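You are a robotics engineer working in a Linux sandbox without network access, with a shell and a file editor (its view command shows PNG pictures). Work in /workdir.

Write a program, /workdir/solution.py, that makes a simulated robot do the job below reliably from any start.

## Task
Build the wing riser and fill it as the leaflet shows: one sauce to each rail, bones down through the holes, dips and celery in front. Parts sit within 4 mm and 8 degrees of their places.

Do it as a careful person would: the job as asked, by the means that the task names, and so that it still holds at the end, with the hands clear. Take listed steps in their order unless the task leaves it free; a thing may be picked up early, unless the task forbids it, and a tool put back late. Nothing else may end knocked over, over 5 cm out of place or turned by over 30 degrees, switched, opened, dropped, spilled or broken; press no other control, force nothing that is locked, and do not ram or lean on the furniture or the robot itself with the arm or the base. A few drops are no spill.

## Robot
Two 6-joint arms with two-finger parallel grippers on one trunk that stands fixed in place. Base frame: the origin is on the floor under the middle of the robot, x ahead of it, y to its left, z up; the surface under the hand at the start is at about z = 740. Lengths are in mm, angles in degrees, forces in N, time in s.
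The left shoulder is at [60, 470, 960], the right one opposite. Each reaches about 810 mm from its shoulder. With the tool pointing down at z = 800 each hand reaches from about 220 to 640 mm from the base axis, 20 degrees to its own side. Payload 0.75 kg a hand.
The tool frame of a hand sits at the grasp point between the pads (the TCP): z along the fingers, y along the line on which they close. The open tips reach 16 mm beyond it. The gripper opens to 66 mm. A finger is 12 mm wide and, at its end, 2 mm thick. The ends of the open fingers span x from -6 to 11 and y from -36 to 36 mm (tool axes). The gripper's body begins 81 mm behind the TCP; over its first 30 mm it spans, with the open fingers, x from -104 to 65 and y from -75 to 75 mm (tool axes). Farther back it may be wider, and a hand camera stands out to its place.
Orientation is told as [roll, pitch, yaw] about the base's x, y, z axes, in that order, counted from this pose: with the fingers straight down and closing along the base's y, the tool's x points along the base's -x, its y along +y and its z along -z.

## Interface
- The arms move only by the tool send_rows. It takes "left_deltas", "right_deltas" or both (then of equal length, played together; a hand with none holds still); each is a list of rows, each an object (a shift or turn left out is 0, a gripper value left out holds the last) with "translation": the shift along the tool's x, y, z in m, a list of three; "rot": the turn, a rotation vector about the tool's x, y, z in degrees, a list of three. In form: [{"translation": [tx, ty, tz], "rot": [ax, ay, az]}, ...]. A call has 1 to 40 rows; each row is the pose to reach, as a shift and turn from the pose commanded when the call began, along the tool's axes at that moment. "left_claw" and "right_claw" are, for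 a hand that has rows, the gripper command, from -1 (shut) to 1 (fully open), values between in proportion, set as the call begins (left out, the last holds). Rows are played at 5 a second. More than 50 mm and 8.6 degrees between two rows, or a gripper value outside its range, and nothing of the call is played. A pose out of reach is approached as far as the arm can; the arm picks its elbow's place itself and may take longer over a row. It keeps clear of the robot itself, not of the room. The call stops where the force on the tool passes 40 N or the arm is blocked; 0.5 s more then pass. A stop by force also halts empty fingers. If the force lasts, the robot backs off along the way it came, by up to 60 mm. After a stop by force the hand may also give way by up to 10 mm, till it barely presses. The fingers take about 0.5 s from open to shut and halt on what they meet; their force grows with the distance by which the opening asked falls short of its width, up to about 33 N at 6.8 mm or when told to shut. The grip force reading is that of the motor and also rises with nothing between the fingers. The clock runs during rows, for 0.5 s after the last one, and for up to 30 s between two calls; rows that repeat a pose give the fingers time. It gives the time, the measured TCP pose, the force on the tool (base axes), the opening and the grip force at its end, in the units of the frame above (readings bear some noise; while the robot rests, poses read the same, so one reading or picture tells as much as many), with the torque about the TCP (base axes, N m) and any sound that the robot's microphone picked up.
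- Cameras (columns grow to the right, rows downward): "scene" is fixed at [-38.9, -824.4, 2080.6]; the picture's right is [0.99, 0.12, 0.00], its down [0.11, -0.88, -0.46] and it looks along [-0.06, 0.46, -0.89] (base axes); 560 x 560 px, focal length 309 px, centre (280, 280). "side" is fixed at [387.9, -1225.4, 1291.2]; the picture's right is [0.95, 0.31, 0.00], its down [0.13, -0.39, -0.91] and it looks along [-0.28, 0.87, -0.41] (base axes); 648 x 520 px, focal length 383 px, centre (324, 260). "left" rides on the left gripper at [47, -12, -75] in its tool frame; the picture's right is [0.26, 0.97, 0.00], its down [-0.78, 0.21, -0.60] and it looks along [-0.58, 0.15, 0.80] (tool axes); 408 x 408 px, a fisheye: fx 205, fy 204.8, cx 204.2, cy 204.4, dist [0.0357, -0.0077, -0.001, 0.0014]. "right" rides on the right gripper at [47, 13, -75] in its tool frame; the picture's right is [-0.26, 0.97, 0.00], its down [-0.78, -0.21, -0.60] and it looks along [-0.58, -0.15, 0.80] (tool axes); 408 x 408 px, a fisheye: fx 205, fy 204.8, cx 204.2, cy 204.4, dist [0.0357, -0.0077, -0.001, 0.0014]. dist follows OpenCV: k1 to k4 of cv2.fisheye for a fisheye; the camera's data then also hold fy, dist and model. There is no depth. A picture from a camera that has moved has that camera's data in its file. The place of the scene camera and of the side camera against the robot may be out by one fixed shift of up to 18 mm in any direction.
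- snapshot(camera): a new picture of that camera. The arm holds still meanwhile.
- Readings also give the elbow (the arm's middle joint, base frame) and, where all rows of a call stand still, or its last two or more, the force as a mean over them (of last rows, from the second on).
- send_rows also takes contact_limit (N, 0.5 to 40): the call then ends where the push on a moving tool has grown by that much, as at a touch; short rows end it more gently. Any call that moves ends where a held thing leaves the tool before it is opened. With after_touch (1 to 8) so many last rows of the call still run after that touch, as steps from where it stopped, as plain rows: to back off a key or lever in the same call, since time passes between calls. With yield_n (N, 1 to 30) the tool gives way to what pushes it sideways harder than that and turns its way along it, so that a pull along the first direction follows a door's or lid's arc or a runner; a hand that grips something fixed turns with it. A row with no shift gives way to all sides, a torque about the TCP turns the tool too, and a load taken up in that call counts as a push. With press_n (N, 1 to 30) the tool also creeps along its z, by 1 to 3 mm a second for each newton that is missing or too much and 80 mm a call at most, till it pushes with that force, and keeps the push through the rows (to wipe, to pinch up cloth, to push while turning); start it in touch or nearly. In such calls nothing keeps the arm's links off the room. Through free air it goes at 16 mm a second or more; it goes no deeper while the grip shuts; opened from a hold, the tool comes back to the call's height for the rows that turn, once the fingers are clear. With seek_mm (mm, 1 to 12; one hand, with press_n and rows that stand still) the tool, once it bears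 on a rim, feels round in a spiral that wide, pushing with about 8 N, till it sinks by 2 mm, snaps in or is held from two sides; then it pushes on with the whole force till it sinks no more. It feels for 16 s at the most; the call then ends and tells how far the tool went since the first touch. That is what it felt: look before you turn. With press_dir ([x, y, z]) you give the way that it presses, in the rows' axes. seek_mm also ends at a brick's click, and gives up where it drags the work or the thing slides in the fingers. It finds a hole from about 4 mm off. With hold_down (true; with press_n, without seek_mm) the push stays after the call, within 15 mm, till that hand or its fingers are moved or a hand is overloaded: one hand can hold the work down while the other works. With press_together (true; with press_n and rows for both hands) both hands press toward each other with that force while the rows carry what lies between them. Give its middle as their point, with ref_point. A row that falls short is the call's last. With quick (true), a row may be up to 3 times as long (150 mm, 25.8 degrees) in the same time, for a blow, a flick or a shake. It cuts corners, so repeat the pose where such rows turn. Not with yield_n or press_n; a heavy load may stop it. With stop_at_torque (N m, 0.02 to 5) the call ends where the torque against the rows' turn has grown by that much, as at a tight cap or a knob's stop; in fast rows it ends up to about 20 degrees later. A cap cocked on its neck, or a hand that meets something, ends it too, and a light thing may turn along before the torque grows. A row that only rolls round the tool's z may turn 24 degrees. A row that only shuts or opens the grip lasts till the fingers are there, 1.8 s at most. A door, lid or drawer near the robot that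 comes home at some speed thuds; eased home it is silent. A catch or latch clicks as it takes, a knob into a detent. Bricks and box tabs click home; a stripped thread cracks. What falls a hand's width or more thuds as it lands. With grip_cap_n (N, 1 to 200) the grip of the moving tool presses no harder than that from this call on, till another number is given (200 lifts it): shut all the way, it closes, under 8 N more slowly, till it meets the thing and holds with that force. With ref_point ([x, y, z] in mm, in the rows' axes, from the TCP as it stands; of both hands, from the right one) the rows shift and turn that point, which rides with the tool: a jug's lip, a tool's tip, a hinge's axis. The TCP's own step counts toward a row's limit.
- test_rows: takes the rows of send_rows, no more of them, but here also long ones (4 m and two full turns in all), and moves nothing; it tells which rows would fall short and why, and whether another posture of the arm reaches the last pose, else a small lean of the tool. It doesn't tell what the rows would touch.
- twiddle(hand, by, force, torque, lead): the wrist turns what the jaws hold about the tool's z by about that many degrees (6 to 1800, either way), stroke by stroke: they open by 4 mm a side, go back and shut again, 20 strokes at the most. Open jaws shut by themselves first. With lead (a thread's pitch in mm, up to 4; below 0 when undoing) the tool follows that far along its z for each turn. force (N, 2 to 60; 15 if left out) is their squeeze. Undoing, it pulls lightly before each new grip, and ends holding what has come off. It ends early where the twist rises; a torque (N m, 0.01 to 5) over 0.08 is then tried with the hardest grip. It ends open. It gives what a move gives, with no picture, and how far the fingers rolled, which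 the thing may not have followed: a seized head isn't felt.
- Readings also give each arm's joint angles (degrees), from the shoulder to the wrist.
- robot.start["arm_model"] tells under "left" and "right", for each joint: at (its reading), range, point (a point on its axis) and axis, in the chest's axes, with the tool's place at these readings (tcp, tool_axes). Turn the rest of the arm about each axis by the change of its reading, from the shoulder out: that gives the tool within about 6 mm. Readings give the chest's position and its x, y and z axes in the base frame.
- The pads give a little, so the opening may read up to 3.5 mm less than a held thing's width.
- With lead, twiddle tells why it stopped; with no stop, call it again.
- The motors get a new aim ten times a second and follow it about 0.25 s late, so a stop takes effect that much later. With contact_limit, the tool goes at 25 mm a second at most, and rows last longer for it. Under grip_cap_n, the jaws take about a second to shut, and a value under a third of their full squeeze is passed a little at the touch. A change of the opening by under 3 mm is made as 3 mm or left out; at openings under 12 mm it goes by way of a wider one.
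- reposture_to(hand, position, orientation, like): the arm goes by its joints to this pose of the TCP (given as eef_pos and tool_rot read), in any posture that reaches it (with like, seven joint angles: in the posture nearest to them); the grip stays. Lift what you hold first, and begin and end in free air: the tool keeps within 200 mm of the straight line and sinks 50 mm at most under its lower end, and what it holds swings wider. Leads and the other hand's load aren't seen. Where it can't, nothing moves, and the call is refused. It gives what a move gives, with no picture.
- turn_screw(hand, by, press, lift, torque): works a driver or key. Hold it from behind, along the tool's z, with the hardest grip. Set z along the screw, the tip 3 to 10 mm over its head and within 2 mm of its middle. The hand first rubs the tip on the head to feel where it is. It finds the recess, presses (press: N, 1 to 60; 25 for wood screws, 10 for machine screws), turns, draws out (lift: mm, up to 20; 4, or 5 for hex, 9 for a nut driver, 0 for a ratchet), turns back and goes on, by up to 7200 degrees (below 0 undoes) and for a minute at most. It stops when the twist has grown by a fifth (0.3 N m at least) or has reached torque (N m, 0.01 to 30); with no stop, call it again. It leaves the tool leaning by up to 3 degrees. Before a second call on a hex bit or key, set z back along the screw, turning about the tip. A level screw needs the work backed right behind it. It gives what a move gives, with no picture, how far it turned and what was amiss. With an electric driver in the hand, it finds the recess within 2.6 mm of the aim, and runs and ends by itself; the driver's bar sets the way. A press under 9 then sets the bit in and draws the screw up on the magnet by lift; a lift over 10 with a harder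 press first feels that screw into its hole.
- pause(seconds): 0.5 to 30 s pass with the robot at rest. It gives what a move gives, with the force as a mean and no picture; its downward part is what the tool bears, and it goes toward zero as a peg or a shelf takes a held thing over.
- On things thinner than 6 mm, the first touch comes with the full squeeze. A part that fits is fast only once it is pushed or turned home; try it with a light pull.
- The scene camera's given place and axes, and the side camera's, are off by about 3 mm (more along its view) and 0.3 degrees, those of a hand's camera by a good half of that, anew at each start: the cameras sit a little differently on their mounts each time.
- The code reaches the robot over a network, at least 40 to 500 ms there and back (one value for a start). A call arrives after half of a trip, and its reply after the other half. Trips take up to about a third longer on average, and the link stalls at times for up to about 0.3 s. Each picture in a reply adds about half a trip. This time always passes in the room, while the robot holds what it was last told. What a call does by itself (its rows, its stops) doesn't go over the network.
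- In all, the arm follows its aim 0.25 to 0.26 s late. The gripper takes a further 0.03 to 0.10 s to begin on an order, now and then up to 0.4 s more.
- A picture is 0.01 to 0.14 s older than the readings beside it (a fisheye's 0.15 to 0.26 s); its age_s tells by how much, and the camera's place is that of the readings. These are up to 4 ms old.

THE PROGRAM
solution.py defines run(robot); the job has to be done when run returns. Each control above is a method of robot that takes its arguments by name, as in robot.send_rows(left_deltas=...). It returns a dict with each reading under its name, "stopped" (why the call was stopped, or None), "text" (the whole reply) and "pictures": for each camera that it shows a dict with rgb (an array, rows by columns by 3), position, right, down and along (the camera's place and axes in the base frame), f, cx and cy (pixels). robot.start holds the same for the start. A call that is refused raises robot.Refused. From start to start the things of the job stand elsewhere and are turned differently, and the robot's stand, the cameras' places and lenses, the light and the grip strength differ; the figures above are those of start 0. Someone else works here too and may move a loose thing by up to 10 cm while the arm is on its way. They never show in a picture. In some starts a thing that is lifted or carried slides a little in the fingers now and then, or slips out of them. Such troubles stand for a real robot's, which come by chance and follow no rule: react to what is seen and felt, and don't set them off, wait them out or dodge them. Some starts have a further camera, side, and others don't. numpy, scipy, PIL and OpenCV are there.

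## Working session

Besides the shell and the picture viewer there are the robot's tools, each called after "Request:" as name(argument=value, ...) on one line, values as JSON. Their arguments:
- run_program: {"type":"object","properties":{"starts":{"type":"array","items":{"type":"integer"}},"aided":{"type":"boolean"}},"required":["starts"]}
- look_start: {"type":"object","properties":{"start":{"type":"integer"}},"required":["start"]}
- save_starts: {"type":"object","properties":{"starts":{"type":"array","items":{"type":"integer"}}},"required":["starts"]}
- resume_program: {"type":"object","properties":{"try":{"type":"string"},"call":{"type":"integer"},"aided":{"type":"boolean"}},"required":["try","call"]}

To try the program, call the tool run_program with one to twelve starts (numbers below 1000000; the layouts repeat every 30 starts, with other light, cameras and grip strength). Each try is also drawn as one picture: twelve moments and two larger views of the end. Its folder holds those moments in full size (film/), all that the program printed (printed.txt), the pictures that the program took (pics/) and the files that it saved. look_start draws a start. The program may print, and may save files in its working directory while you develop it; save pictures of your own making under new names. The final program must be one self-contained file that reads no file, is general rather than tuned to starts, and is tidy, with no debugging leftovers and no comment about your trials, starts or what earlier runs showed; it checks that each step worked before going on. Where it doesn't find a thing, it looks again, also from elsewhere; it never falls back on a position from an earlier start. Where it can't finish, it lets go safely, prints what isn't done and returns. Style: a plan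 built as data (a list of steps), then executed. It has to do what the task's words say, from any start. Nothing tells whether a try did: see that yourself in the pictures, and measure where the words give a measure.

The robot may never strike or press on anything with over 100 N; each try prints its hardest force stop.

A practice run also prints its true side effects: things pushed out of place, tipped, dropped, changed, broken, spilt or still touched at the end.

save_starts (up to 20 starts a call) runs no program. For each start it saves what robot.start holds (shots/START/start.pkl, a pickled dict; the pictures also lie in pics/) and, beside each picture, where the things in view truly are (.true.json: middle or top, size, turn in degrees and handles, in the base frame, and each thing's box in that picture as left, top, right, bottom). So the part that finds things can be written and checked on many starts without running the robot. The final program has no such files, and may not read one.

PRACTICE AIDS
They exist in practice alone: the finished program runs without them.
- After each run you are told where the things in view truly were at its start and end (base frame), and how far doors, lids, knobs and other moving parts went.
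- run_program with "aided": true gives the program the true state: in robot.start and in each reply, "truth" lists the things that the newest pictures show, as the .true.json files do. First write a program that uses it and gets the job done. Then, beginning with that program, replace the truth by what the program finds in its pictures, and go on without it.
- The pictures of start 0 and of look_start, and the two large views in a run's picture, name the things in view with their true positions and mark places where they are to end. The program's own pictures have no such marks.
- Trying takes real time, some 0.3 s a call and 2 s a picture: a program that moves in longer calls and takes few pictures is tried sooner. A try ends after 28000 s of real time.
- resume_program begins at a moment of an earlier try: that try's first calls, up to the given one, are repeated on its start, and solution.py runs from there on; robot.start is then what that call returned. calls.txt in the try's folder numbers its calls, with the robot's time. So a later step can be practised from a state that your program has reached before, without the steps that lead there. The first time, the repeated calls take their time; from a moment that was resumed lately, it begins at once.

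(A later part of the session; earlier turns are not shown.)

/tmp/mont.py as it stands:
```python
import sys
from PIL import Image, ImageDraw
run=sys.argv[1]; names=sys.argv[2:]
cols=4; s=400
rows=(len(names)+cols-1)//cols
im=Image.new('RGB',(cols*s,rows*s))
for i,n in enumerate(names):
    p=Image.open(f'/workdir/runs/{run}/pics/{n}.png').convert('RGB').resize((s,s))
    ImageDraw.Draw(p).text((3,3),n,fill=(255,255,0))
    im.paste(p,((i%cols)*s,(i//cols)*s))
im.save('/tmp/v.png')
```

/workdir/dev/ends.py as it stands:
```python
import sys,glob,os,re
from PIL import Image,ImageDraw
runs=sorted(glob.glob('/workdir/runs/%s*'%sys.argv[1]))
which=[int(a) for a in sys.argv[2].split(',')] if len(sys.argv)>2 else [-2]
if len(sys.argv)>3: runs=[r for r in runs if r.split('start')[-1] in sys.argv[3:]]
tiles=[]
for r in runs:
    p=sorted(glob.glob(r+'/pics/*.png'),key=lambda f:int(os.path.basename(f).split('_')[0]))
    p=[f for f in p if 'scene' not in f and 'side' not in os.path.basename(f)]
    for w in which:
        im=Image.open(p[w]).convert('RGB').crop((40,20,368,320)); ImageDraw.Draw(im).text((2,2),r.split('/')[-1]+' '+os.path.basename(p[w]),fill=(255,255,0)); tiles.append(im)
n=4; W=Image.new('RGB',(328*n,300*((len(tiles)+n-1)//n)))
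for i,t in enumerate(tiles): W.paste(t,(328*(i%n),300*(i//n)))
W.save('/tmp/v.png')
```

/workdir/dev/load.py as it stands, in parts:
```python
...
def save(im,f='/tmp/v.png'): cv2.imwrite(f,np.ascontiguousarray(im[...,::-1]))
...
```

Request:
run_program(starts=[390,392,394,397,400,402,405,407,410,412,415,418])

```text
start 390: the program ran to its end; ended at 1550 s after 1114 calls; force stops 0; side effects: none; picture: runs/048_start390/film.png
truly, at the start (base frame, mm): wing riser board middle [499.0, 7.0, 752.0], turned -93.0 degrees; drip pan middle [415.0, 268.0, 752.0], turned -90.0 degrees; stepped side middle [419.0, 427.0, 802.0], turned -90.0 degrees; stepped side middle [419.0, 383.0, 802.0], turned -90.0 degrees; wing rail middle [520.0, 315.0, 757.0], turned -90.0 degrees; buffalo chicken lollipop middle [501.0, -248.0, 760.0], turned -92.0 degrees; buffalo chicken lollipop middle [599.0, -312.0, 760.0], turned -92.0 degrees; buffalo chicken lollipop middle [404.0, -184.0, 760.0], turned -92.0 degrees; wing rail middle [576.0, 315.0, 757.0], turned -90.0 degrees; barbecue chicken lollipop middle [603.0, -192.0, 760.0], turned -92.0 degrees; barbecue chicken lollipop middle [401.0, -244.0, 760.0], turned -92.0 degrees; barbecue chicken lollipop middle [499.0, -308.0, 760.0], turned -92.0 degrees; wing rail middle [632.0, 315.0, 757.0], turned -90.0 degrees; lemon chicken lollipop middle [399.0, -304.0, 760.0], turned -92.0 degrees; lemon chicken lollipop middle [503.0, -188.0, 760.0], turned -92.0 degrees; lemon chicken lollipop middle [601.0, -251.0, 760.0], turned -92.0 degrees
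truly, at the end (base frame, mm): wing riser board middle [499.0, 7.0, 752.0], turned -93.0 degrees; drip pan middle [538.0, 5.0, 768.0], turned 87.0 degrees; stepped side middle [535.0, -93.0, 806.0], turned -93.0 degrees; stepped side middle [545.0, 103.0, 806.0], turned -93.0 degrees; wing rail middle [494.0, 7.0, 815.0], turned -93.0 degrees; buffalo chicken lollipop middle [495.0, 7.0, 817.0], turned -90.0 degrees; buffalo chicken lollipop middle [497.0, 64.0, 817.0], turned 171.0 degrees; buffalo chicken lollipop middle [492.0, -51.0, 817.0], turned -102.0 degrees; wing rail middle [539.0, 5.0, 835.0], turned -93.0 degrees; barbecue chicken lollipop middle [543.0, 62.0, 837.0], turned -3.0 degrees; barbecue chicken lollipop middle [536.0, -53.0, 837.0], turned -93.0 degrees; barbecue chicken lollipop middle [540.0, 5.0, 837.0], turned -84.0 degrees; wing rail middle [585.0, 3.0, 855.0], turned -93.0 degrees; lemon chicken lollipop middle [583.0, -54.0, 857.0], turned -91.0 degrees; lemon chicken lollipop middle [586.0, 3.0, 857.0], turned -94.0 degrees; lemon chicken lollipop middle [589.0, 61.0, 857.0], turned -54.0 degrees
The wing riser is built and filled.

start 392: the program ran to its end; ended at 1463 s after 1161 calls; force stops 0; side effects: none; picture: runs/048_start392/film.png
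truly, at the start (base frame, mm): wing riser board middle [502.0, 53.0, 752.0], turned -91.0 degrees; drip pan middle [415.0, 318.0, 752.0], turned -90.0 degrees; stepped side middle [419.0, 477.0, 802.0], turned -90.0 degrees; stepped side middle [419.0, 433.0, 802.0], turned -90.0 degrees; wing rail middle [520.0, 365.0, 757.0], turned -90.0 degrees; buffalo chicken lollipop middle [496.0, -206.0, 760.0], turned -92.0 degrees; buffalo chicken lollipop middle [594.0, -269.0, 760.0], turned -92.0 degrees; buffalo chicken lollipop middle [398.0, -143.0, 760.0], turned -92.0 degrees; wing rail middle [576.0, 365.0, 757.0], turned -90.0 degrees; barbecue chicken lollipop middle [598.0, -149.0, 760.0], turned -92.0 degrees; barbecue chicken lollipop middle [396.0, -202.0, 760.0], turned -92.0 degrees; barbecue chicken lollipop middle [494.0, -265.0, 760.0], turned -92.0 degrees; wing rail middle [632.0, 365.0, 757.0], turned -90.0 degrees; lemon chicken lollipop middle [394.0, -262.0, 760.0], turned -92.0 degrees; lemon chicken lollipop middle [498.0, -145.0, 760.0], turned -92.0 degrees; lemon chicken lollipop middle [596.0, -209.0, 760.0], turned -92.0 degrees
truly, at the end (base frame, mm): wing riser board middle [502.0, 53.0, 752.0], turned -91.0 degrees; drip pan middle [542.0, 53.0, 768.0], turned 90.0 degrees; stepped side middle [543.0, 151.0, 806.0], turned -91.0 degrees; stepped side middle [541.0, -45.0, 806.0], turned -91.0 degrees; wing rail middle [497.0, 54.0, 815.0], turned -90.0 degrees; buffalo chicken lollipop middle [497.0, 54.0, 817.0], turned -76.0 degrees; buffalo chicken lollipop middle [497.0, 112.0, 817.0], turned 170.0 degrees; buffalo chicken lollipop middle [497.0, -4.0, 817.0], turned -88.0 degrees; wing rail middle [542.0, 52.0, 835.0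], turned -91.0 degrees; barbecue chicken lollipop middle [543.0, 110.0, 837.0], turned 1.0 degrees; barbecue chicken lollipop middle [542.0, -6.0, 837.0], turned -91.0 degrees; barbecue chicken lollipop middle [543.0, 53.0, 837.0], turned -79.0 degrees; wing rail middle [589.0, 52.0, 855.0], turned -90.0 degrees; lemon chicken lollipop middle [589.0, -5.0, 857.0], turned -82.0 degrees; lemon chicken lollipop middle [589.0, 52.0, 857.0], turned 131.0 degrees; lemon chicken lollipop middle [589.0, 110.0, 857.0], turned 120.0 degrees
The wing riser is built and filled.

start 394: the program ran to its end; ended at 2004 s after 1542 calls; force stops 0; side effects: none; picture: runs/048_start394/film.png
truly, at the start (base frame, mm): wing riser board middle [502.0, 3.0, 752.0], turned -179.0 degrees; drip pan middle [415.0, 268.0, 752.0], turned -90.0 degrees; stepped side middle [419.0, 427.0, 802.0], turned -90.0 degrees; stepped side middle [419.0, 383.0, 802.0], turned -90.0 degrees; wing rail middle [520.0, 315.0, 757.0], turned -90.0 degrees; buffalo chicken lollipop middle [506.0, -249.0, 760.0], turned -90.0 degrees; buffalo chicken lollipop middle [606.0, -308.0, 760.0], turned -90.0 degrees; buffalo chicken lollipop middle [405.0, -190.0, 760.0], turned -90.0 degrees; wing rail middle [576.0, 315.0, 757.0], turned -90.0 degrees; barbecue chicken lollipop middle [605.0, -188.0, 760.0], turned -90.0 degrees; barbecue chicken lollipop middle [406.0, -249.0, 760.0], turned -90.0 degrees; barbecue chicken lollipop middle [506.0, -308.0, 760.0], turned -90.0 degrees; wing rail middle [632.0, 315.0, 757.0], turned -90.0 degrees; lemon chicken lollipop middle [406.0, -309.0, 760.0], turned -90.0 degrees; lemon chicken lollipop middle [505.0, -188.0, 760.0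], turned -90.0 degrees; lemon chicken lollipop middle [606.0, -248.0, 760.0], turned -90.0 degrees
truly, at the end (base frame, mm): wing riser board middle [503.0, 3.0, 752.0], turned -179.0 degrees; drip pan middle [504.0, -36.0, 768.0], turned 2.0 degrees; stepped side middle [602.0, -34.0, 806.0], turned -179.0 degrees; stepped side middle [406.0, -39.0, 806.0], turned -179.0 degrees; wing rail middle [502.0, 10.0, 815.0], turned -179.0 degrees; buffalo chicken lollipop middle [502.0, 9.0, 817.0], turned 95.0 degrees; buffalo chicken lollipop middle [561.0, 11.0, 817.0], turned -53.0 degrees; buffalo chicken lollipop middle [445.0, 8.0, 817.0], turned -116.0 degrees; wing rail middle [503.0, -37.0, 835.0], turned -179.0 degrees; barbecue chicken lollipop middle [562.0, -36.0, 837.0], turned 128.0 degrees; barbecue chicken lollipop middle [445.0, -38.0, 837.0], turned -118.0 degrees; barbecue chicken lollipop middle [503.0, -37.0, 837.0], turned -67.0 degrees; wing rail middle [504.0, -83.0, 855.0], turned -179.0 degrees; lemon chicken lollipop middle [447.0, -84.0, 857.0], turned -127.0 degrees; lemon chicken lollipop middle [505.0, -83.0, 857.0], turned 109.0 degrees; lemon chicken lollipop middle [562.0, -83.0, 857.0], turned -14.0 degrees
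Trying again: the rail can't be lined up.
Trying again: the pale cup is not where it was.
The wing riser is built and filled.

start 397: the program ran to its end; ended at 1693 s after 1261 calls; force stops 0; side effects: none; picture: runs/048_start397/film.png
truly, at the start (base frame, mm): wing riser board middle [512.0, 10.0, 752.0], turned -90.0 degrees; drip pan middle [411.0, 277.0, 752.0], turned -93.0 degrees; stepped side middle [423.0, 436.0, 802.0], turned -93.0 degrees; stepped side middle [421.0, 392.0, 802.0], turned -93.0 degrees; wing rail middle [518.0, 319.0, 757.0], turned -93.0 degrees; buffalo chicken lollipop middle [497.0, -240.0, 760.0], turned -88.0 degrees; buffalo chicken lollipop middle [599.0, -297.0, 760.0], turned -88.0 degrees; buffalo chicken lollipop middle [395.0, -183.0, 760.0], turned -88.0 degrees; wing rail middle [574.0, 316.0, 757.0], turned -93.0 degrees; barbecue chicken lollipop middle [595.0, -177.0, 760.0], turned -88.0 degrees; barbecue chicken lollipop middle [397.0, -242.0, 760.0], turned -88.0 degrees; barbecue chicken lollipop middle [499.0, -299.0, 760.0], turned -88.0 degrees; wing rail middle [630.0, 313.0, 757.0], turned -93.0 degrees; lemon chicken lollipop middle [399.0, -302.0, 760.0], turned -88.0 degrees; lemon chicken lollipop middle [495.0, -179.0, 760.0], turned -88.0 degrees; lemon chicken lollipop middle [597.0, -236.0, 760.0], turned -88.0 degrees
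truly, at the end (base frame, mm): wing riser board middle [515.0, 7.0, 752.0], turned -91.0 degrees; drip pan middle [554.0, 7.0, 768.0], turned 90.0 degrees; stepped side middle [555.0, -91.0, 806.0], turned -91.0 degrees; stepped side middle [557.0, 105.0, 806.0], turned -91.0 degrees; wing rail middle [509.0, 8.0, 815.0], turned -91.0 degrees; buffalo chicken lollipop middle [509.0, 8.0, 817.0], turned -88.0 degrees; buffalo chicken lollipop middle [510.0, 65.0, 817.0], turned -47.0 degrees; buffalo chicken lollipop middle [509.0, -50.0, 817.0], turned -90.0 degrees; wing rail middle [557.0, 8.0, 835.0], turned -91.0 degrees; barbecue chicken lollipop middle [558.0, 65.0, 837.0], turned -11.0 degrees; barbecue chicken lollipop middle [556.0, -50.0, 837.0], turned -91.0 degrees; barbecue chicken lollipop middle [557.0, 8.0, 837.0], turned -84.0 degrees; wing rail middle [603.0, 6.0, 855.0], turned -91.0 degrees; lemon chicken lollipop middle [602.0, -52.0, 857.0], turned -91.0 degrees; lemon chicken lollipop middle [602.0, 6.0, 857.0], turned -85.0 degrees; lemon chicken lollipop middle [603.0, 64.0, 857.0], turned 121.0 degrees
The wing riser is built and filled.

start 400: the program ran to its end; ended at 1587 s after 1173 calls; force stops 0; side effects: none; picture: runs/048_start400/film.png
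truly, at the start (base frame, mm): wing riser board middle [512.0, 10.0, 752.0], turned -90.0 degrees; drip pan middle [415.0, 268.0, 752.0], turned -90.0 degrees; stepped side middle [419.0, 427.0, 802.0], turned -90.0 degrees; stepped side middle [419.0, 383.0, 802.0], turned -90.0 degrees; wing rail middle [520.0, 315.0, 757.0], turned -90.0 degrees; buffalo chicken lollipop middle [492.0, -238.0, 760.0], turned -90.0 degrees; buffalo chicken lollipop middle [592.0, -299.0, 760.0], turned -90.0 degrees; buffalo chicken lollipop middle [393.0, -178.0, 760.0], turned -90.0 degrees; wing rail middle [576.0, 315.0, 757.0], turned -90.0 degrees; barbecue chicken lollipop middle [593.0, -179.0, 760.0], turned -90.0 degrees; barbecue chicken lollipop middle [392.0, -237.0, 760.0], turned -90.0 degrees; barbecue chicken lollipop middle [492.0, -298.0, 760.0], turned -90.0 degrees; wing rail middle [632.0, 315.0, 757.0], turned -90.0 degrees; lemon chicken lollipop middle [392.0, -297.0, 760.0], turned -90.0 degrees; lemon chicken lollipop middle [493.0, -178.0, 760.0], turned -90.0 degrees; lemon chicken lollipop middle [592.0, -239.0, 760.0], turned -90.0 degrees
truly, at the end (base frame, mm): wing riser board middle [512.0, 10.0, 752.0], turned -90.0 degrees; drip pan middle [551.0, 9.0, 768.0], turned 90.0 degrees; stepped side middle [552.0, -88.0, 806.0], turned -90.0 degrees; stepped side middle [552.0, 108.0, 806.0], turned -90.0 degrees; wing rail middle [507.0, 10.0, 815.0], turned -90.0 degrees; buffalo chicken lollipop middle [508.0, 10.0, 817.0], turned -88.0 degrees; buffalo chicken lollipop middle [507.0, 68.0, 817.0], turned 156.0 degrees; buffalo chicken lollipop middle [507.0, -48.0, 817.0], turned -93.0 degrees; wing rail middle [552.0, 10.0, 835.0],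 turned -90.0 degrees; barbecue chicken lollipop middle [552.0, 68.0, 837.0], turned 1.0 degrees; barbecue chicken lollipop middle [552.0, -48.0, 837.0], turned -91.0 degrees; barbecue chicken lollipop middle [552.0, 11.0, 837.0], turned -78.0 degrees; wing rail middle [598.0, 9.0, 855.0], turned -90.0 degrees; lemon chicken lollipop middle [599.0, -48.0, 857.0], turned -78.0 degrees; lemon chicken lollipop middle [598.0, 10.0, 857.0], turned -91.0 degrees; lemon chicken lollipop middle [598.0, 67.0, 857.0], turned -11.0 degrees
Trying again: the right arm was stopped: stopped in row 5 (right hand): the held thing left the tool; the commanded pose is now the measured one.
Trying again: the celery is not where it was.
The wing riser is built and filled.

start 402: the program ran to its end; ended at 1693 s after 1404 calls; force stops 0; side effects: none; picture: runs/048_start402/film.png
truly, at the start (base frame, mm): wing riser board middle [558.0, 57.0, 752.0], turned -92.0 degrees; drip pan middle [465.0, 328.0, 752.0], turned -93.0 degrees; stepped side middle [477.0, 486.0, 802.0], turned -93.0 degrees; stepped side middle [475.0, 442.0, 802.0], turned -93.0 degrees; wing rail middle [572.0, 369.0, 757.0], turned -93.0 degrees; buffalo chicken lollipop middle [545.0, -217.0, 760.0], turned -89.0 degrees; buffalo chicken lollipop middle [646.0, -275.0, 760.0], turned -89.0 degrees; buffalo chicken lollipop middle [443.0, -160.0, 760.0], turned -89.0 degrees; wing rail middle [628.0, 367.0, 757.0], turned -93.0 degrees; barbecue chicken lollipop middle [643.0, -155.0, 760.0], turned -89.0 degrees; barbecue chicken lollipop middle [445.0, -219.0, 760.0], turned -89.0 degrees; barbecue chicken lollipop middle [546.0, -277.0, 760.0], turned -89.0 degrees; wing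 rail middle [684.0, 364.0, 757.0], turned -93.0 degrees; lemon chicken lollipop middle [446.0, -279.0, 760.0], turned -89.0 degrees; lemon chicken lollipop middle [543.0, -157.0, 760.0], turned -89.0 degrees; lemon chicken lollipop middle [645.0, -214.0, 760.0], turned -89.0 degrees
truly, at the end (base frame, mm): wing riser board middle [559.0, 57.0, 752.0], turned -92.0 degrees; drip pan middle [598.0, 55.0, 768.0], turned 88.0 degrees; stepped side middle [604.0, 153.0, 806.0], turned -92.0 degrees; stepped side middle [596.0, -43.0, 806.0], turned -92.0 degrees; wing rail middle [555.0, 57.0, 815.0], turned -92.0 degrees; buffalo chicken lollipop middle [555.0, 57.0, 817.0], turned -18.0 degrees; buffalo chicken lollipop middle [557.0, 114.0, 817.0], turned -38.0 degrees; buffalo chicken lollipop middle [552.0, -1.0, 817.0], turned -90.0 degrees; wing rail middle [647.0, 54.0, 855.0], turned -92.0 degrees; barbecue chicken lollipop middle [601.0, 113.0, 837.0], turned -15.0 degrees; barbecue chicken lollipop middle [596.0, -3.0, 837.0], turned -77.0 degrees; barbecue chicken lollipop middle [599.0, 55.0, 837.0], turned -5.0 degrees; wing rail middle [599.0, 55.0, 835.0], turned -92.0 degrees; lemon chicken lollipop middle [644.0, -4.0, 857.0], turned -32.0 degrees; lemon chicken lollipop middle [647.0, 54.0, 857.0], turned 164.0 degrees; lemon chicken lollipop middle [648.0, 111.0, 857.0], turned 177.0 degrees
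Trying again: the left arm was stopped: stopped in row 11 (left hand): the held thing left the tool; the commanded pose is now the measured one.
The wing riser is built and filled.

start 405: the program ran to its end; ended at 1775 s after 1433 calls; force stops 0; side effects: none; picture: runs/048_start405/film.png
truly, at the start (base frame, mm): wing riser board middle [522.0, 117.0, 752.0], turned -89.0 degrees; drip pan middle [472.0, 367.0, 752.0], turned -89.0 degrees; stepped side middle [474.0, 526.0, 802.0], turned -89.0 degrees; stepped side middle [475.0, 482.0, 802.0], turned -89.0 degrees; wing rail middle [577.0, 415.0, 757.0], turned -89.0 degrees; buffalo chicken lollipop middle [557.0, -141.0, 760.0], turned -89.0 degrees; buffalo chicken lollipop middle [658.0, -199.0, 760.0], turned -89.0 degrees; buffalo chicken lollipop middle [456.0, -83.0, 760.0], turned -89.0 degrees; wing rail middle [632.0, 416.0, 757.0], turned -89.0 degrees; barbecue chicken lollipop middle [656.0, -79.0, 760.0], turned -89.0 degrees; barbecue chicken lollipop middle [457.0, -143.0, 760.0], turned -89.0 degrees; barbecue chicken lollipop middle [558.0, -201.0, 760.0], turned -89.0 degrees; wing rail middle [688.0, 416.0, 757.0], turned -89.0 degrees; lemon chicken lollipop middle [458.0, -203.0, 760.0], turned -89.0 degrees; lemon chicken lollipop middle [556.0, -81.0, 760.0], turned -89.0 degrees; lemon chicken lollipop middle [657.0, -139.0, 760.0], turned -89.0 degrees
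truly, at the end (base frame, mm): wing riser board middle [523.0, 118.0, 752.0], turned -89.0 degrees; drip pan middle [562.0, 118.0, 768.0], turned 92.0 degrees; stepped side middle [561.0, 217.0, 806.0], turned -89.0 degrees; stepped side middle [566.0, 21.0, 806.0], turned -89.0 degrees; wing rail middle [516.0, 118.0, 815.0], turned 91.0 degrees; buffalo chicken lollipop middle [515.0, 118.0, 817.0], turned 177.0 degrees; buffalo chicken lollipop middle [515.0, 176.0, 817.0], turned 179.0 degrees; buffalo chicken lollipop middle [518.0, 60.0, 817.0], turned -73.0 degrees; wing rail middle [564.0, 118.0, 835.0], turned -89.0 degrees; barbecue chicken lollipop middle [563.0, 176.0, 837.0], turned 143.0 degrees; barbecue chicken lollipop middle [565.0, 60.0, 837.0], turned -63.0 degrees; barbecue chicken lollipop middle [564.0, 118.0, 837.0], turned -177.0 degrees; wing rail middle [610.0, 120.0, 855.0], turned -89.0 degrees; lemon chicken lollipop middle [612.0, 63.0, 857.0], turned -25.0 degrees; lemon chicken lollipop middle [609.0, 120.0, 857.0], turned -85.0 degrees; lemon chicken lollipop middle [608.0, 178.0, 857.0], turned 106.0 degrees
Trying again: the right arm was stopped: stopped in row 12 (right hand): the held thing left the tool; the commanded pose is now the measured one.
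Trying again: the celery doesn't sit in its place.
The wing riser is built and filled.

start 407: the program ran to its end; ended at 1679 s after 1222 calls; force stops 0; side effects: none; picture: runs/048_start407/film.png
truly, at the start (base frame, mm): wing riser board middle [554.0, 55.0, 752.0], turned -88.0 degrees; drip pan middle [465.0, 318.0, 752.0], turned -90.0 degrees; stepped side middle [469.0, 477.0, 802.0], turned -90.0 degrees; stepped side middle [469.0, 433.0, 802.0], turned -90.0 degrees; wing rail middle [570.0, 365.0, 757.0], turned -90.0 degrees; buffalo chicken lollipop middle [541.0, -195.0, 760.0], turned -90.0 degrees; buffalo chicken lollipop middle [642.0, -254.0, 760.0], turned -90.0 degrees; buffalo chicken lollipop middle [441.0, -136.0, 760.0], turned -90.0 degrees; wing rail middle [626.0, 365.0, 757.0], turned -90.0 degrees; barbecue chicken lollipop middle [641.0, -134.0, 760.0], turned -90.0 degrees; barbecue chicken lollipop middle [441.0, -195.0, 760.0], turned -90.0 degrees; barbecue chicken lollipop middle [542.0, -255.0, 760.0], turned -90.0 degrees; wing rail middle [682.0, 365.0, 757.0], turned -90.0 degrees; lemon chicken lollipop middle [442.0, -255.0, 760.0], turned -90.0 degrees; lemon chicken lollipop middle [541.0, -135.0, 760.0], turned -90.0 degrees; lemon chicken lollipop middle [641.0, -194.0, 760.0], turned -90.0 degrees
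truly, at the end (base frame, mm): wing riser board middle [554.0, 55.0, 752.0], turned -88.0 degrees; drip pan middle [595.0, 57.0, 768.0], turned 92.0 degrees; stepped side middle [591.0, 155.0, 806.0], turned -88.0 degrees; stepped side middle [599.0, -41.0, 806.0], turned -88.0 degrees; wing rail middle [550.0, 54.0, 815.0], turned -88.0 degrees; buffalo chicken lollipop middle [550.0, 55.0, 817.0], turned -73.0 degrees; buffalo chicken lollipop middle [548.0, 112.0, 817.0], turned 173.0 degrees; buffalo chicken lollipop middle [552.0, -3.0, 817.0], turned -86.0 degrees; wing rail middle [641.0, 60.0, 855.0], turned -88.0 degrees; barbecue chicken lollipop middle [594.0, 114.0, 837.0], turned 145.0 degrees; barbecue chicken lollipop middle [598.0, -1.0, 837.0], turned -77.0 degrees; barbecue chicken lollipop middle [596.0, 56.0, 837.0], turned -17.0 degrees; wing rail middle [596.0, 56.0, 835.0], turned -88.0 degrees; lemon chicken lollipop middle [643.0, 2.0, 857.0], turned -26.0 degrees; lemon chicken lollipop middle [641.0, 59.0, 857.0], turned 162.0 degrees; lemon chicken lollipop middle [639.0, 118.0, 857.0], turned -57.0 degrees
The wing riser is built and filled.

start 410: the program ran to its end; ended at 1549 s after 1185 calls; force stops 0; side effects: none; picture: runs/048_start410/film.png
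truly, at the start (base frame, mm): wing riser board middle [492.0, -11.0, 752.0], turned -93.0 degrees; drip pan middle [415.0, 268.0, 752.0], turned -90.0 degrees; stepped side middle [419.0, 427.0, 802.0], turned -90.0 degrees; stepped side middle [419.0, 383.0, 802.0], turned -90.0 degrees; wing rail middle [520.0, 315.0, 757.0], turned -90.0 degrees; buffalo chicken lollipop middle [497.0, -283.0, 760.0], turned -89.0 degrees; buffalo chicken lollipop middle [598.0, -341.0, 760.0], turned -89.0 degrees; buffalo chicken lollipop middle [397.0, -224.0, 760.0], turned -89.0 degrees; wing rail middle [576.0, 315.0, 757.0], turned -90.0 degrees; barbecue chicken lollipop middle [596.0, -221.0, 760.0], turned -89.0 degrees; barbecue chicken lollipop middle [397.0, -284.0, 760.0], turned -89.0 degrees; barbecue chicken lollipop middle [498.0, -342.0, 760.0], turned -89.0 degrees; wing rail middle [632.0, 315.0, 757.0], turned -90.0 degrees; lemon chicken lollipop middle [398.0, -344.0, 760.0], turned -89.0 degrees; lemon chicken lollipop middle [496.0, -223.0, 760.0], turned -89.0 degrees; lemon chicken lollipop middle [597.0, -281.0, 760.0], turned -89.0 degrees
truly, at the end (base frame, mm): wing riser board middle [494.0, -10.0, 752.0], turned -92.0 degrees; drip pan middle [534.0, -11.0, 768.0], turned 88.0 degrees; stepped side middle [531.0, -109.0, 806.0], turned -92.0 degrees; stepped side middle [539.0, 87.0, 806.0], turned -92.0 degrees; wing rail middle [489.0, -10.0, 815.0], turned -92.0 degrees; buffalo chicken lollipop middle [489.0, -10.0, 817.0], turned -90.0 degrees; buffalo chicken lollipop middle [491.0, 49.0, 817.0], turned 172.0 degrees; buffalo chicken lollipop middle [487.0, -67.0, 817.0], turned -91.0 degrees; wing rail middle [536.0, -12.0,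 835.0], turned -92.0 degrees; barbecue chicken lollipop middle [538.0, 46.0, 837.0], turned 135.0 degrees; barbecue chicken lollipop middle [533.0, -70.0, 837.0], turned -93.0 degrees; barbecue chicken lollipop middle [535.0, -12.0, 837.0], turned -92.0 degrees; wing rail middle [581.0, -13.0, 855.0], turned -92.0 degrees; lemon chicken lollipop middle [579.0, -71.0, 857.0], turned -91.0 degrees; lemon chicken lollipop middle [581.0, -13.0, 857.0], turned -95.0 degrees; lemon chicken lollipop middle [585.0, 45.0, 857.0], turned -72.0 degrees
The wing riser is built and filled.

start 412: the program ran to its end; ended at 1629 s after 1363 calls; force stops 0; side effects: none; picture: runs/048_start412/film.png
truly, at the start (base frame, mm): wing riser board middle [506.0, -52.0, 752.0], turned -93.0 degrees; drip pan middle [415.0, 218.0, 752.0], turned -90.0 degrees; stepped side middle [419.0, 377.0, 802.0], turned -90.0 degrees; stepped side middle [419.0, 333.0, 802.0], turned -90.0 degrees; wing rail middle [520.0, 265.0, 757.0], turned -90.0 degrees; buffalo chicken lollipop middle [508.0, -305.0, 760.0], turned -90.0 degrees; buffalo chicken lollipop middle [608.0, -365.0, 760.0], turned -90.0 degrees; buffalo chicken lollipop middle [408.0, -245.0, 760.0], turned -90.0 degrees; wing rail middle [576.0, 265.0, 757.0], turned -90.0 degrees; barbecue chicken lollipop middle [608.0, -245.0, 760.0], turned -90.0 degrees; barbecue chicken lollipop middle [408.0, -305.0, 760.0], turned -90.0 degrees; barbecue chicken lollipop middle [508.0, -365.0, 760.0], turned -90.0 degrees; wing rail middle [632.0, 265.0, 757.0], turned -90.0 degrees; lemon chicken lollipop middle [408.0, -365.0, 760.0], turned -90.0 degrees; lemon chicken lollipop middle [508.0, -245.0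, 760.0], turned -90.0 degrees; lemon chicken lollipop middle [608.0, -305.0, 760.0], turned -90.0 degrees
truly, at the end (base frame, mm): wing riser board middle [504.0, -48.0, 752.0], turned -92.0 degrees; drip pan middle [543.0, -49.0, 768.0], turned 88.0 degrees; stepped side middle [542.0, -147.0, 806.0], turned -92.0 degrees; stepped side middle [547.0, 49.0, 806.0], turned -92.0 degrees; wing rail middle [499.0, -48.0, 815.0], turned -92.0 degrees; buffalo chicken lollipop middle [499.0, -48.0, 817.0], turned -89.0 degrees; buffalo chicken lollipop middle [501.0, 10.0, 817.0], turned 177.0 degrees; buffalo chicken lollipop middle [498.0, -106.0, 817.0], turned -91.0 degrees; wing rail middle [545.0, -49.0, 835.0], turned -92.0 degrees; barbecue chicken lollipop middle [547.0, 9.0, 837.0], turned 142.0 degrees; barbecue chicken lollipop middle [544.0, -107.0, 837.0], turned -92.0 degrees; barbecue chicken lollipop middle [546.0, -49.0, 837.0], turned -92.0 degrees; wing rail middle [591.0, -49.0, 855.0], turned -91.0 degrees; lemon chicken lollipop middle [590.0, -107.0, 857.0], turned -89.0 degrees; lemon chicken lollipop middle [591.0, -49.0, 857.0], turned 149.0 degrees; lemon chicken lollipop middle [592.0, 9.0, 857.0], turned -31.0 degrees
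Trying again: the right arm was stopped: stopped in row 6 (right hand): the held thing left the tool; the commanded pose is now the measured one.
The wing riser is built and filled.

start 415: the program ran to its end; ended at 2007 s after 1130 calls; force stops 0; side effects: none; picture: runs/048_start415/film.png
truly, at the start (base frame, mm): wing riser board middle [509.0, 31.0, 752.0], turned -91.0 degrees; drip pan middle [465.0, 318.0, 752.0], turned -90.0 degrees; stepped side middle [469.0, 477.0, 802.0], turned -90.0 degrees; stepped side middle [469.0, 433.0, 802.0], turned -90.0 degrees; wing rail middle [570.0, 365.0, 757.0], turned -90.0 degrees; buffalo chicken lollipop middle [556.0, -225.0, 760.0], turned -87.0 degrees; buffalo chicken lollipop middle [659.0, -279.0, 760.0], turned -87.0 degrees; buffalo chicken lollipop middle [452.0, -171.0, 760.0], turned -87.0 degrees; wing rail middle [626.0, 365.0, 757.0], turned -90.0 degrees; barbecue chicken lollipop middle [652.0, -159.0, 760.0], turned -87.0 degrees; barbecue chicken lollipop middle [456.0, -231.0, 760.0], turned -87.0 degrees; barbecue chicken lollipop middle [559.0, -285.0, 760.0], turned -87.0 degrees; wing rail middle [682.0, 365.0, 757.0], turned -90.0 degrees; lemon chicken lollipop middle [459.0, -291.0, 760.0], turned -87.0 degrees; lemon chicken lollipop middle [552.0, -165.0, 760.0], turned -87.0 degrees; lemon chicken lollipop middle [655.0, -219.0, 760.0], turned -87.0 degrees
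truly, at the end (base frame, mm): wing riser board middle [510.0, 31.0, 752.0], turned -91.0 degrees; drip pan middle [550.0, 30.0, 768.0], turned 89.0 degrees; stepped side middle [552.0, 128.0, 806.0], turned -91.0 degrees; stepped side middle [547.0, -68.0, 806.0], turned -91.0 degrees; wing rail middle [505.0, 30.0, 815.0], turned 89.0 degrees; buffalo chicken lollipop middle [505.0, 31.0, 817.0], turned -81.0 degrees; buffalo chicken lollipop middle [506.0, 88.0, 817.0], turned 151.0 degrees; buffalo chicken lollipop middle [503.0, -28.0, 817.0], turned -86.0 degrees; wing rail middle [595.0, 30.0, 855.0], turned -91.0 degrees; barbecue chicken lollipop middle [550.0, 88.0, 837.0], turned 0.0 degrees; barbecue chicken lollipop middle [549.0, -28.0, 837.0], turned -92.0 degrees; barbecue chicken lollipop middle [550.0, 30.0, 837.0], turned -80.0 degrees; wing rail middle [550.0, 30.0, 835.0], turned -91.0 degrees; lemon chicken lollipop middle [594.0, -28.0, 857.0], turned -91.0 degrees; lemon chicken lollipop middle [595.0, 29.0, 857.0], turned 117.0 degrees; lemon chicken lollipop middle [597.0, 88.0, 857.0], turned -60.0 degrees
The wing riser is built and filled.

start 418: the program ran to its end; ended at 1934 s after 1222 calls; force stops 0; side effects: none; picture: runs/048_start418/film.png
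truly, at the start (base frame, mm): wing riser board middle [515.0, 1.0, 752.0], turned -89.0 degrees; drip pan middle [415.0, 268.0, 752.0], turned -90.0 degrees; stepped side middle [419.0, 427.0, 802.0], turned -90.0 degrees; stepped side middle [419.0, 383.0, 802.0], turned -90.0 degrees; wing rail middle [520.0, 315.0, 757.0], turned -90.0 degrees; buffalo chicken lollipop middle [511.0, -277.0, 760.0], turned -90.0 degrees; buffalo chicken lollipop middle [611.0, -337.0, 760.0], turned -90.0 degrees; buffalo chicken lollipop middle [411.0, -218.0, 760.0], turned -90.0 degrees; wing rail middle [576.0, 315.0, 757.0], turned -90.0 degrees; barbecue chicken lollipop middle [611.0, -217.0, 760.0], turned -90.0 degrees; barbecue chicken lollipop middle [411.0, -277.0, 760.0], turned -90.0 degrees; barbecue chicken lollipop middle [511.0, -337.0, 760.0], turned -90.0 degrees; wing rail middle [632.0, 315.0, 757.0], turned -90.0 degrees; lemon chicken lollipop middle [411.0, -337.0, 760.0], turned -90.0 degrees; lemon chicken lollipop middle [510.0, -217.0, 760.0], turned -90.0 degrees; lemon chicken lollipop middle [611.0, -277.0, 760.0], turned -90.0 degrees
truly, at the end (base frame, mm): wing riser board middle [516.0, 1.0, 752.0], turned -89.0 degrees; drip pan middle [556.0, 1.0, 768.0], turned 91.0 degrees; stepped side middle [555.0, 99.0, 806.0], turned -89.0 degrees; stepped side middle [557.0, -97.0, 806.0], turned -89.0 degrees; wing rail middle [511.0, 0.0, 815.0], turned -89.0 degrees; buffalo chicken lollipop middle [511.0, 0.0, 817.0], turned -88.0 degrees; buffalo chicken lollipop middle [510.0, 58.0, 817.0], turned -36.0 degrees; buffalo chicken lollipop middle [512.0, -58.0, 817.0], turned -88.0 degrees; wing rail middle [557.0, 0.0, 835.0], turned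 -89.0 degrees; barbecue chicken lollipop middle [556.0, 58.0, 837.0], turned -9.0 degrees; barbecue chicken lollipop middle [558.0, -57.0, 837.0], turned -90.0 degrees; barbecue chicken lollipop middle [557.0, 1.0, 837.0], turned -77.0 degrees; wing rail middle [602.0, 2.0, 855.0], turned -89.0 degrees; lemon chicken lollipop middle [604.0, -56.0, 857.0], turned -89.0 degrees; lemon chicken lollipop middle [603.0, 2.0, 857.0], turned -88.0 degrees; lemon chicken lollipop middle [602.0, 60.0, 857.0], turned 122.0 degrees
Trying again: the board is not where it was.
The wing riser is built and filled.
```

```bash
cd /workdir; python3 dev/ends.py 048 -1; cp /tmp/v.png /tmp/v1.png; python3 dev/ends.py 048 -3; cat > /tmp/off.py <<'E'
import numpy as np
# board x,y,turn ; pan ; sides ; rails low..top ; lollipops (true end positions of run 048)
R={390:((499,7,-93),[(538,5),(535,-93),(545,103),(494,7),(539,5),(585,3),(495,7),(497,64),(492,-51),(543,62),(536,-53),(540,5),(583,-54),(586,3),(589,61)]),
392:((502,53,-91),[(542,53),(543,151),(541,-45),(497,54),(542,52),(589,52),(497,54),(497,112),(497,-4),(543,110),(542,-6),(543,53),(589,-5),(589,52),(589,110)]),
394:((503,3,-179),[(504,-36),(602,-34),(406,-39),(502,10),(503,-37),(504,-83),(502,9),(561,11),(445,8),(562,-36),(445,-38),(503,-37),(447,-84),(505,-83),(562,-83)]),
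397:((515,7,-91),[(554,7),(555,-91),(557,105),(509,8),(557,8),(603,6),(509,8),(510,65),(509,-50),(558,65),(556,-50),(557,8),(602,-52),(602,6),(603,64)]),
400:((512,10,-90),[(551,9),(552,-88),(552,108),(507,10),(552,10),(598,9),(508,10),(507,68),(507,-48),(552,68),(552,-48),(552,11),(599,-48),(598,10),(598,67)]),
402:((559,57,-92),[(598,55),(604,153),(596,-43),(555,57),(599,55),(647,54),(555,57),(557,114),(552,-1),(601,113),(596,-3),(599,55),(644,-4),(647,54),(648,111)]),
405:((523,118,-89),[(562,118),(561,217),(566,21),(516,118),(564,118),(610,120),(515,118),(515,176),(518,60),(563,176),(565,60),(564,118),(612,63),(609,120),(608,178)]),
407:((554,55,-88),[(595,57),(591,155),(599,-41),(550,54),(596,56),(641,60),(550,55),(548,112),(552,-3),(594,114),(598,-1),(596,56),(643,2),(641,59),(639,118)]),
410:((494,-10,-92),[(534,-11),(531,-109),(539,87),(489,-10),(536,-12),(581,-13),(489,-10),(491,49),(487,-67),(538,46),(533,-70),(535,-12),(579,-71),(581,-13),(585,45)]),
412:((504,-48,-92),[(543,-49),(542,-147),(547,49),(499,-48),(545,-49),(591,-49),(499,-48),(501,10),(498,-106),(547,9),(544,-107),(546,-49),(590,-107),(591,-49),(592,9)]),
415:((510,31,-91),[(550,30),(552,128),(547,-68),(505,30),(550,30),(595,30),(505,31),(506,88),(503,-28),(550,88),(549,-28),(550,30),(594,-28),(595,29),(597,88)]),
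418:((516,1,-89),[(556,1),(555,99),(557,-97),(511,0),(557,0),(602,2),(511,0),(510,58),(512,-58),(556,58),(558,-57),(557,1),(604,-56),(603,2),(602,60)])}
P=np.array([(40,98),(40,-98)]+[(x,y) for x in(-6,40,86) for y in(-58,0,58)])
for s,((x,y,t),pts) in R.items():
    a=np.radians(t+90); L=(np.array(pts)-(x,y))@np.array([[np.cos(a),-np.sin(a)],[np.sin(a),np.cos(a)]])
    print(s,'worst offset %.1f mm'%np.linalg.norm(L[:,None]-P,axis=2).min(1).max())
E
python3 /tmp/off.py; cmp solution.py /tmp/final_048.py && cmp solution.py runs/048_start390/solution.py && echo same
```

```text
390 worst offset 2.1 mm
392 worst offset 2.5 mm
394 worst offset 1.3 mm
397 worst offset 2.6 mm
400 worst offset 2.0 mm
402 worst offset 2.3 mm
405 worst offset 2.5 mm
407 worst offset 2.3 mm
410 worst offset 3.0 mm
412 worst offset 2.9 mm
415 worst offset 1.5 mm
418 worst offset 2.0 mm
same
```

View /tmp/v1.png

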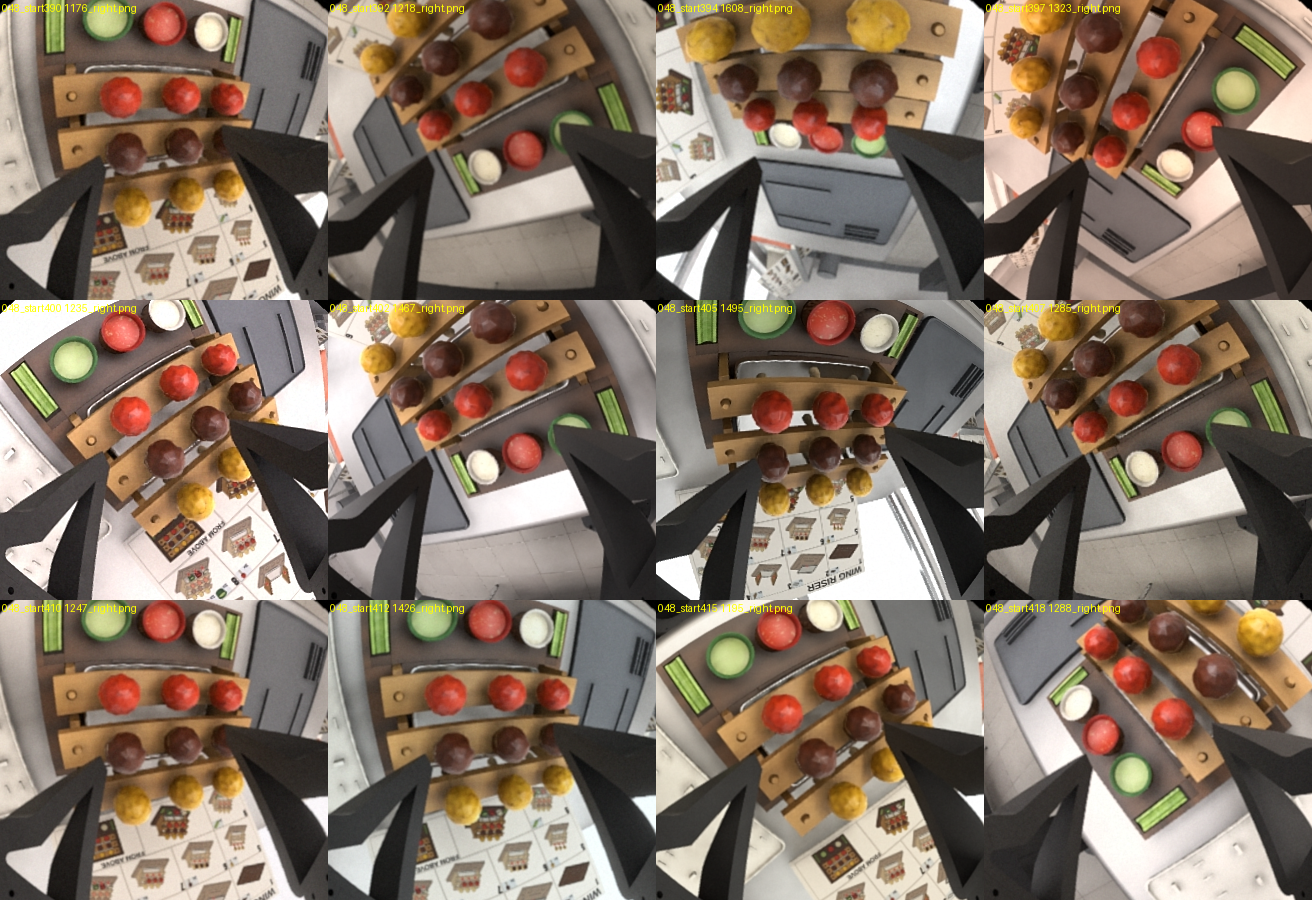

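View /tmp/v.png

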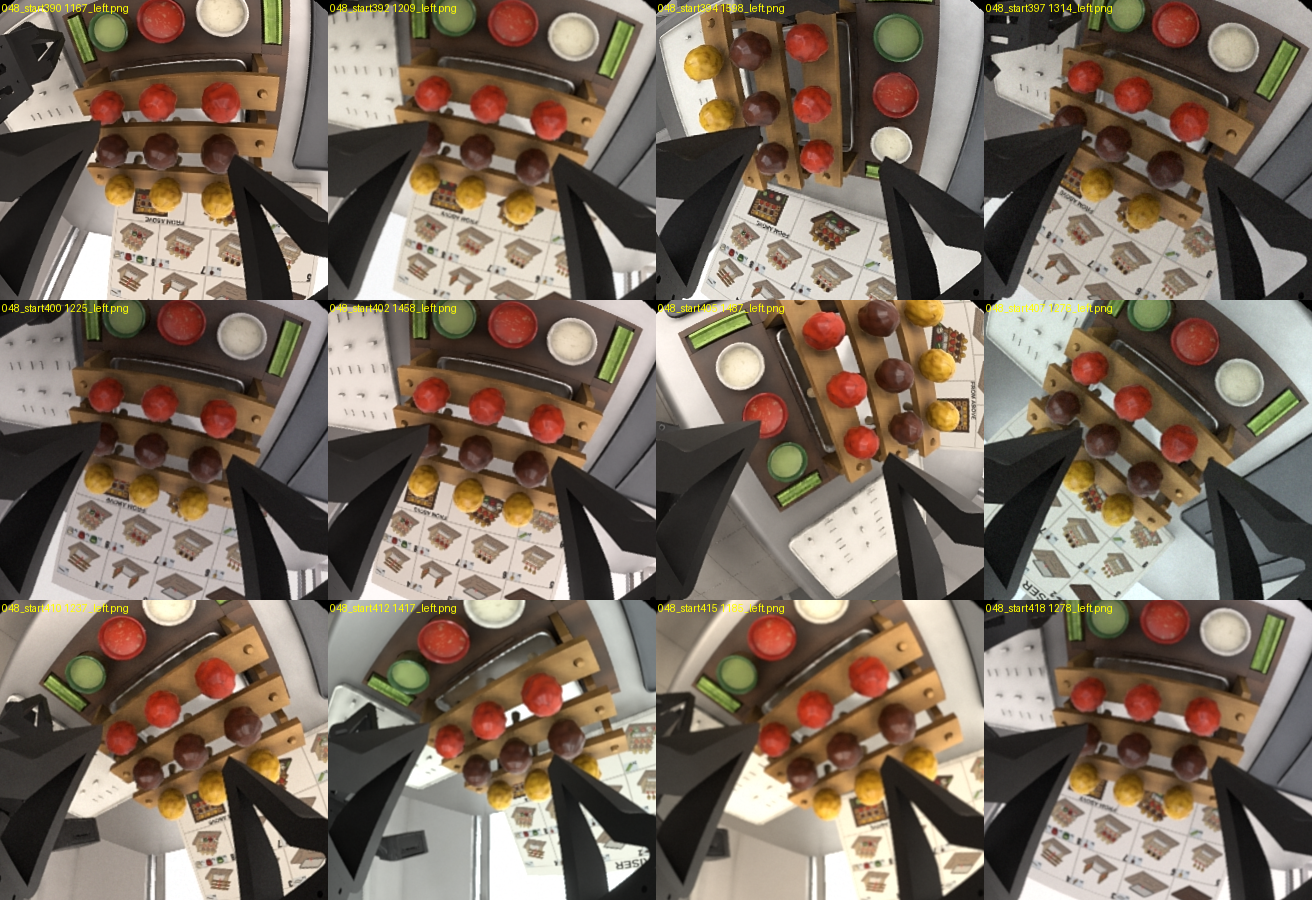

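```bash
cd /workdir; N=$(ls runs/048_start394/pics | grep png | grep -E '^1[0-9]{3}' | sed 's/.png//' | tail -4); python3 /tmp/mont.py 048_start394 $N; python3 -c "
from PIL import Image
im=Image.open('/tmp/v.png'); a=Image.new('RGB',(800,800))
a.paste(im.crop((0,0,800,400)),(0,0)); a.paste(im.crop((800,0,1600,400)),(0,400)); a.resize((1400,1400),Image.BICUBIC).save('/tmp/v.png')"
```

```text
(no output)
```

View /tmp/v.png

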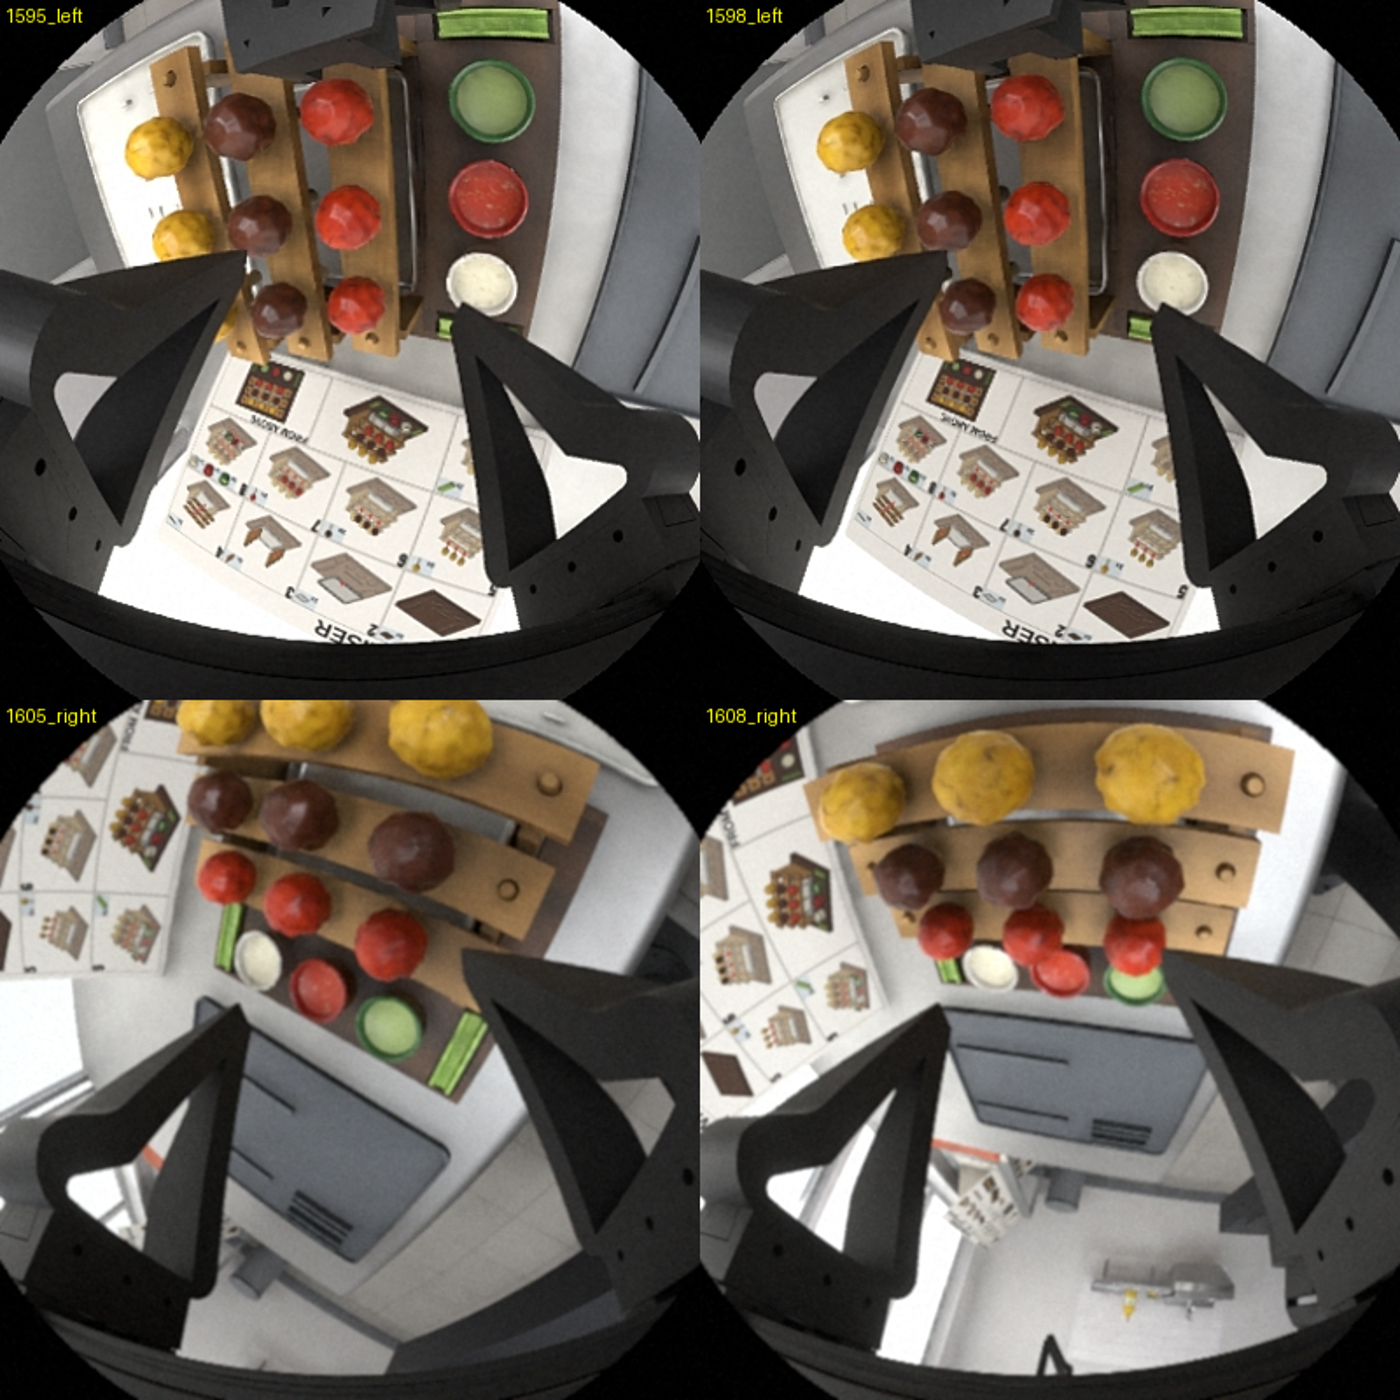

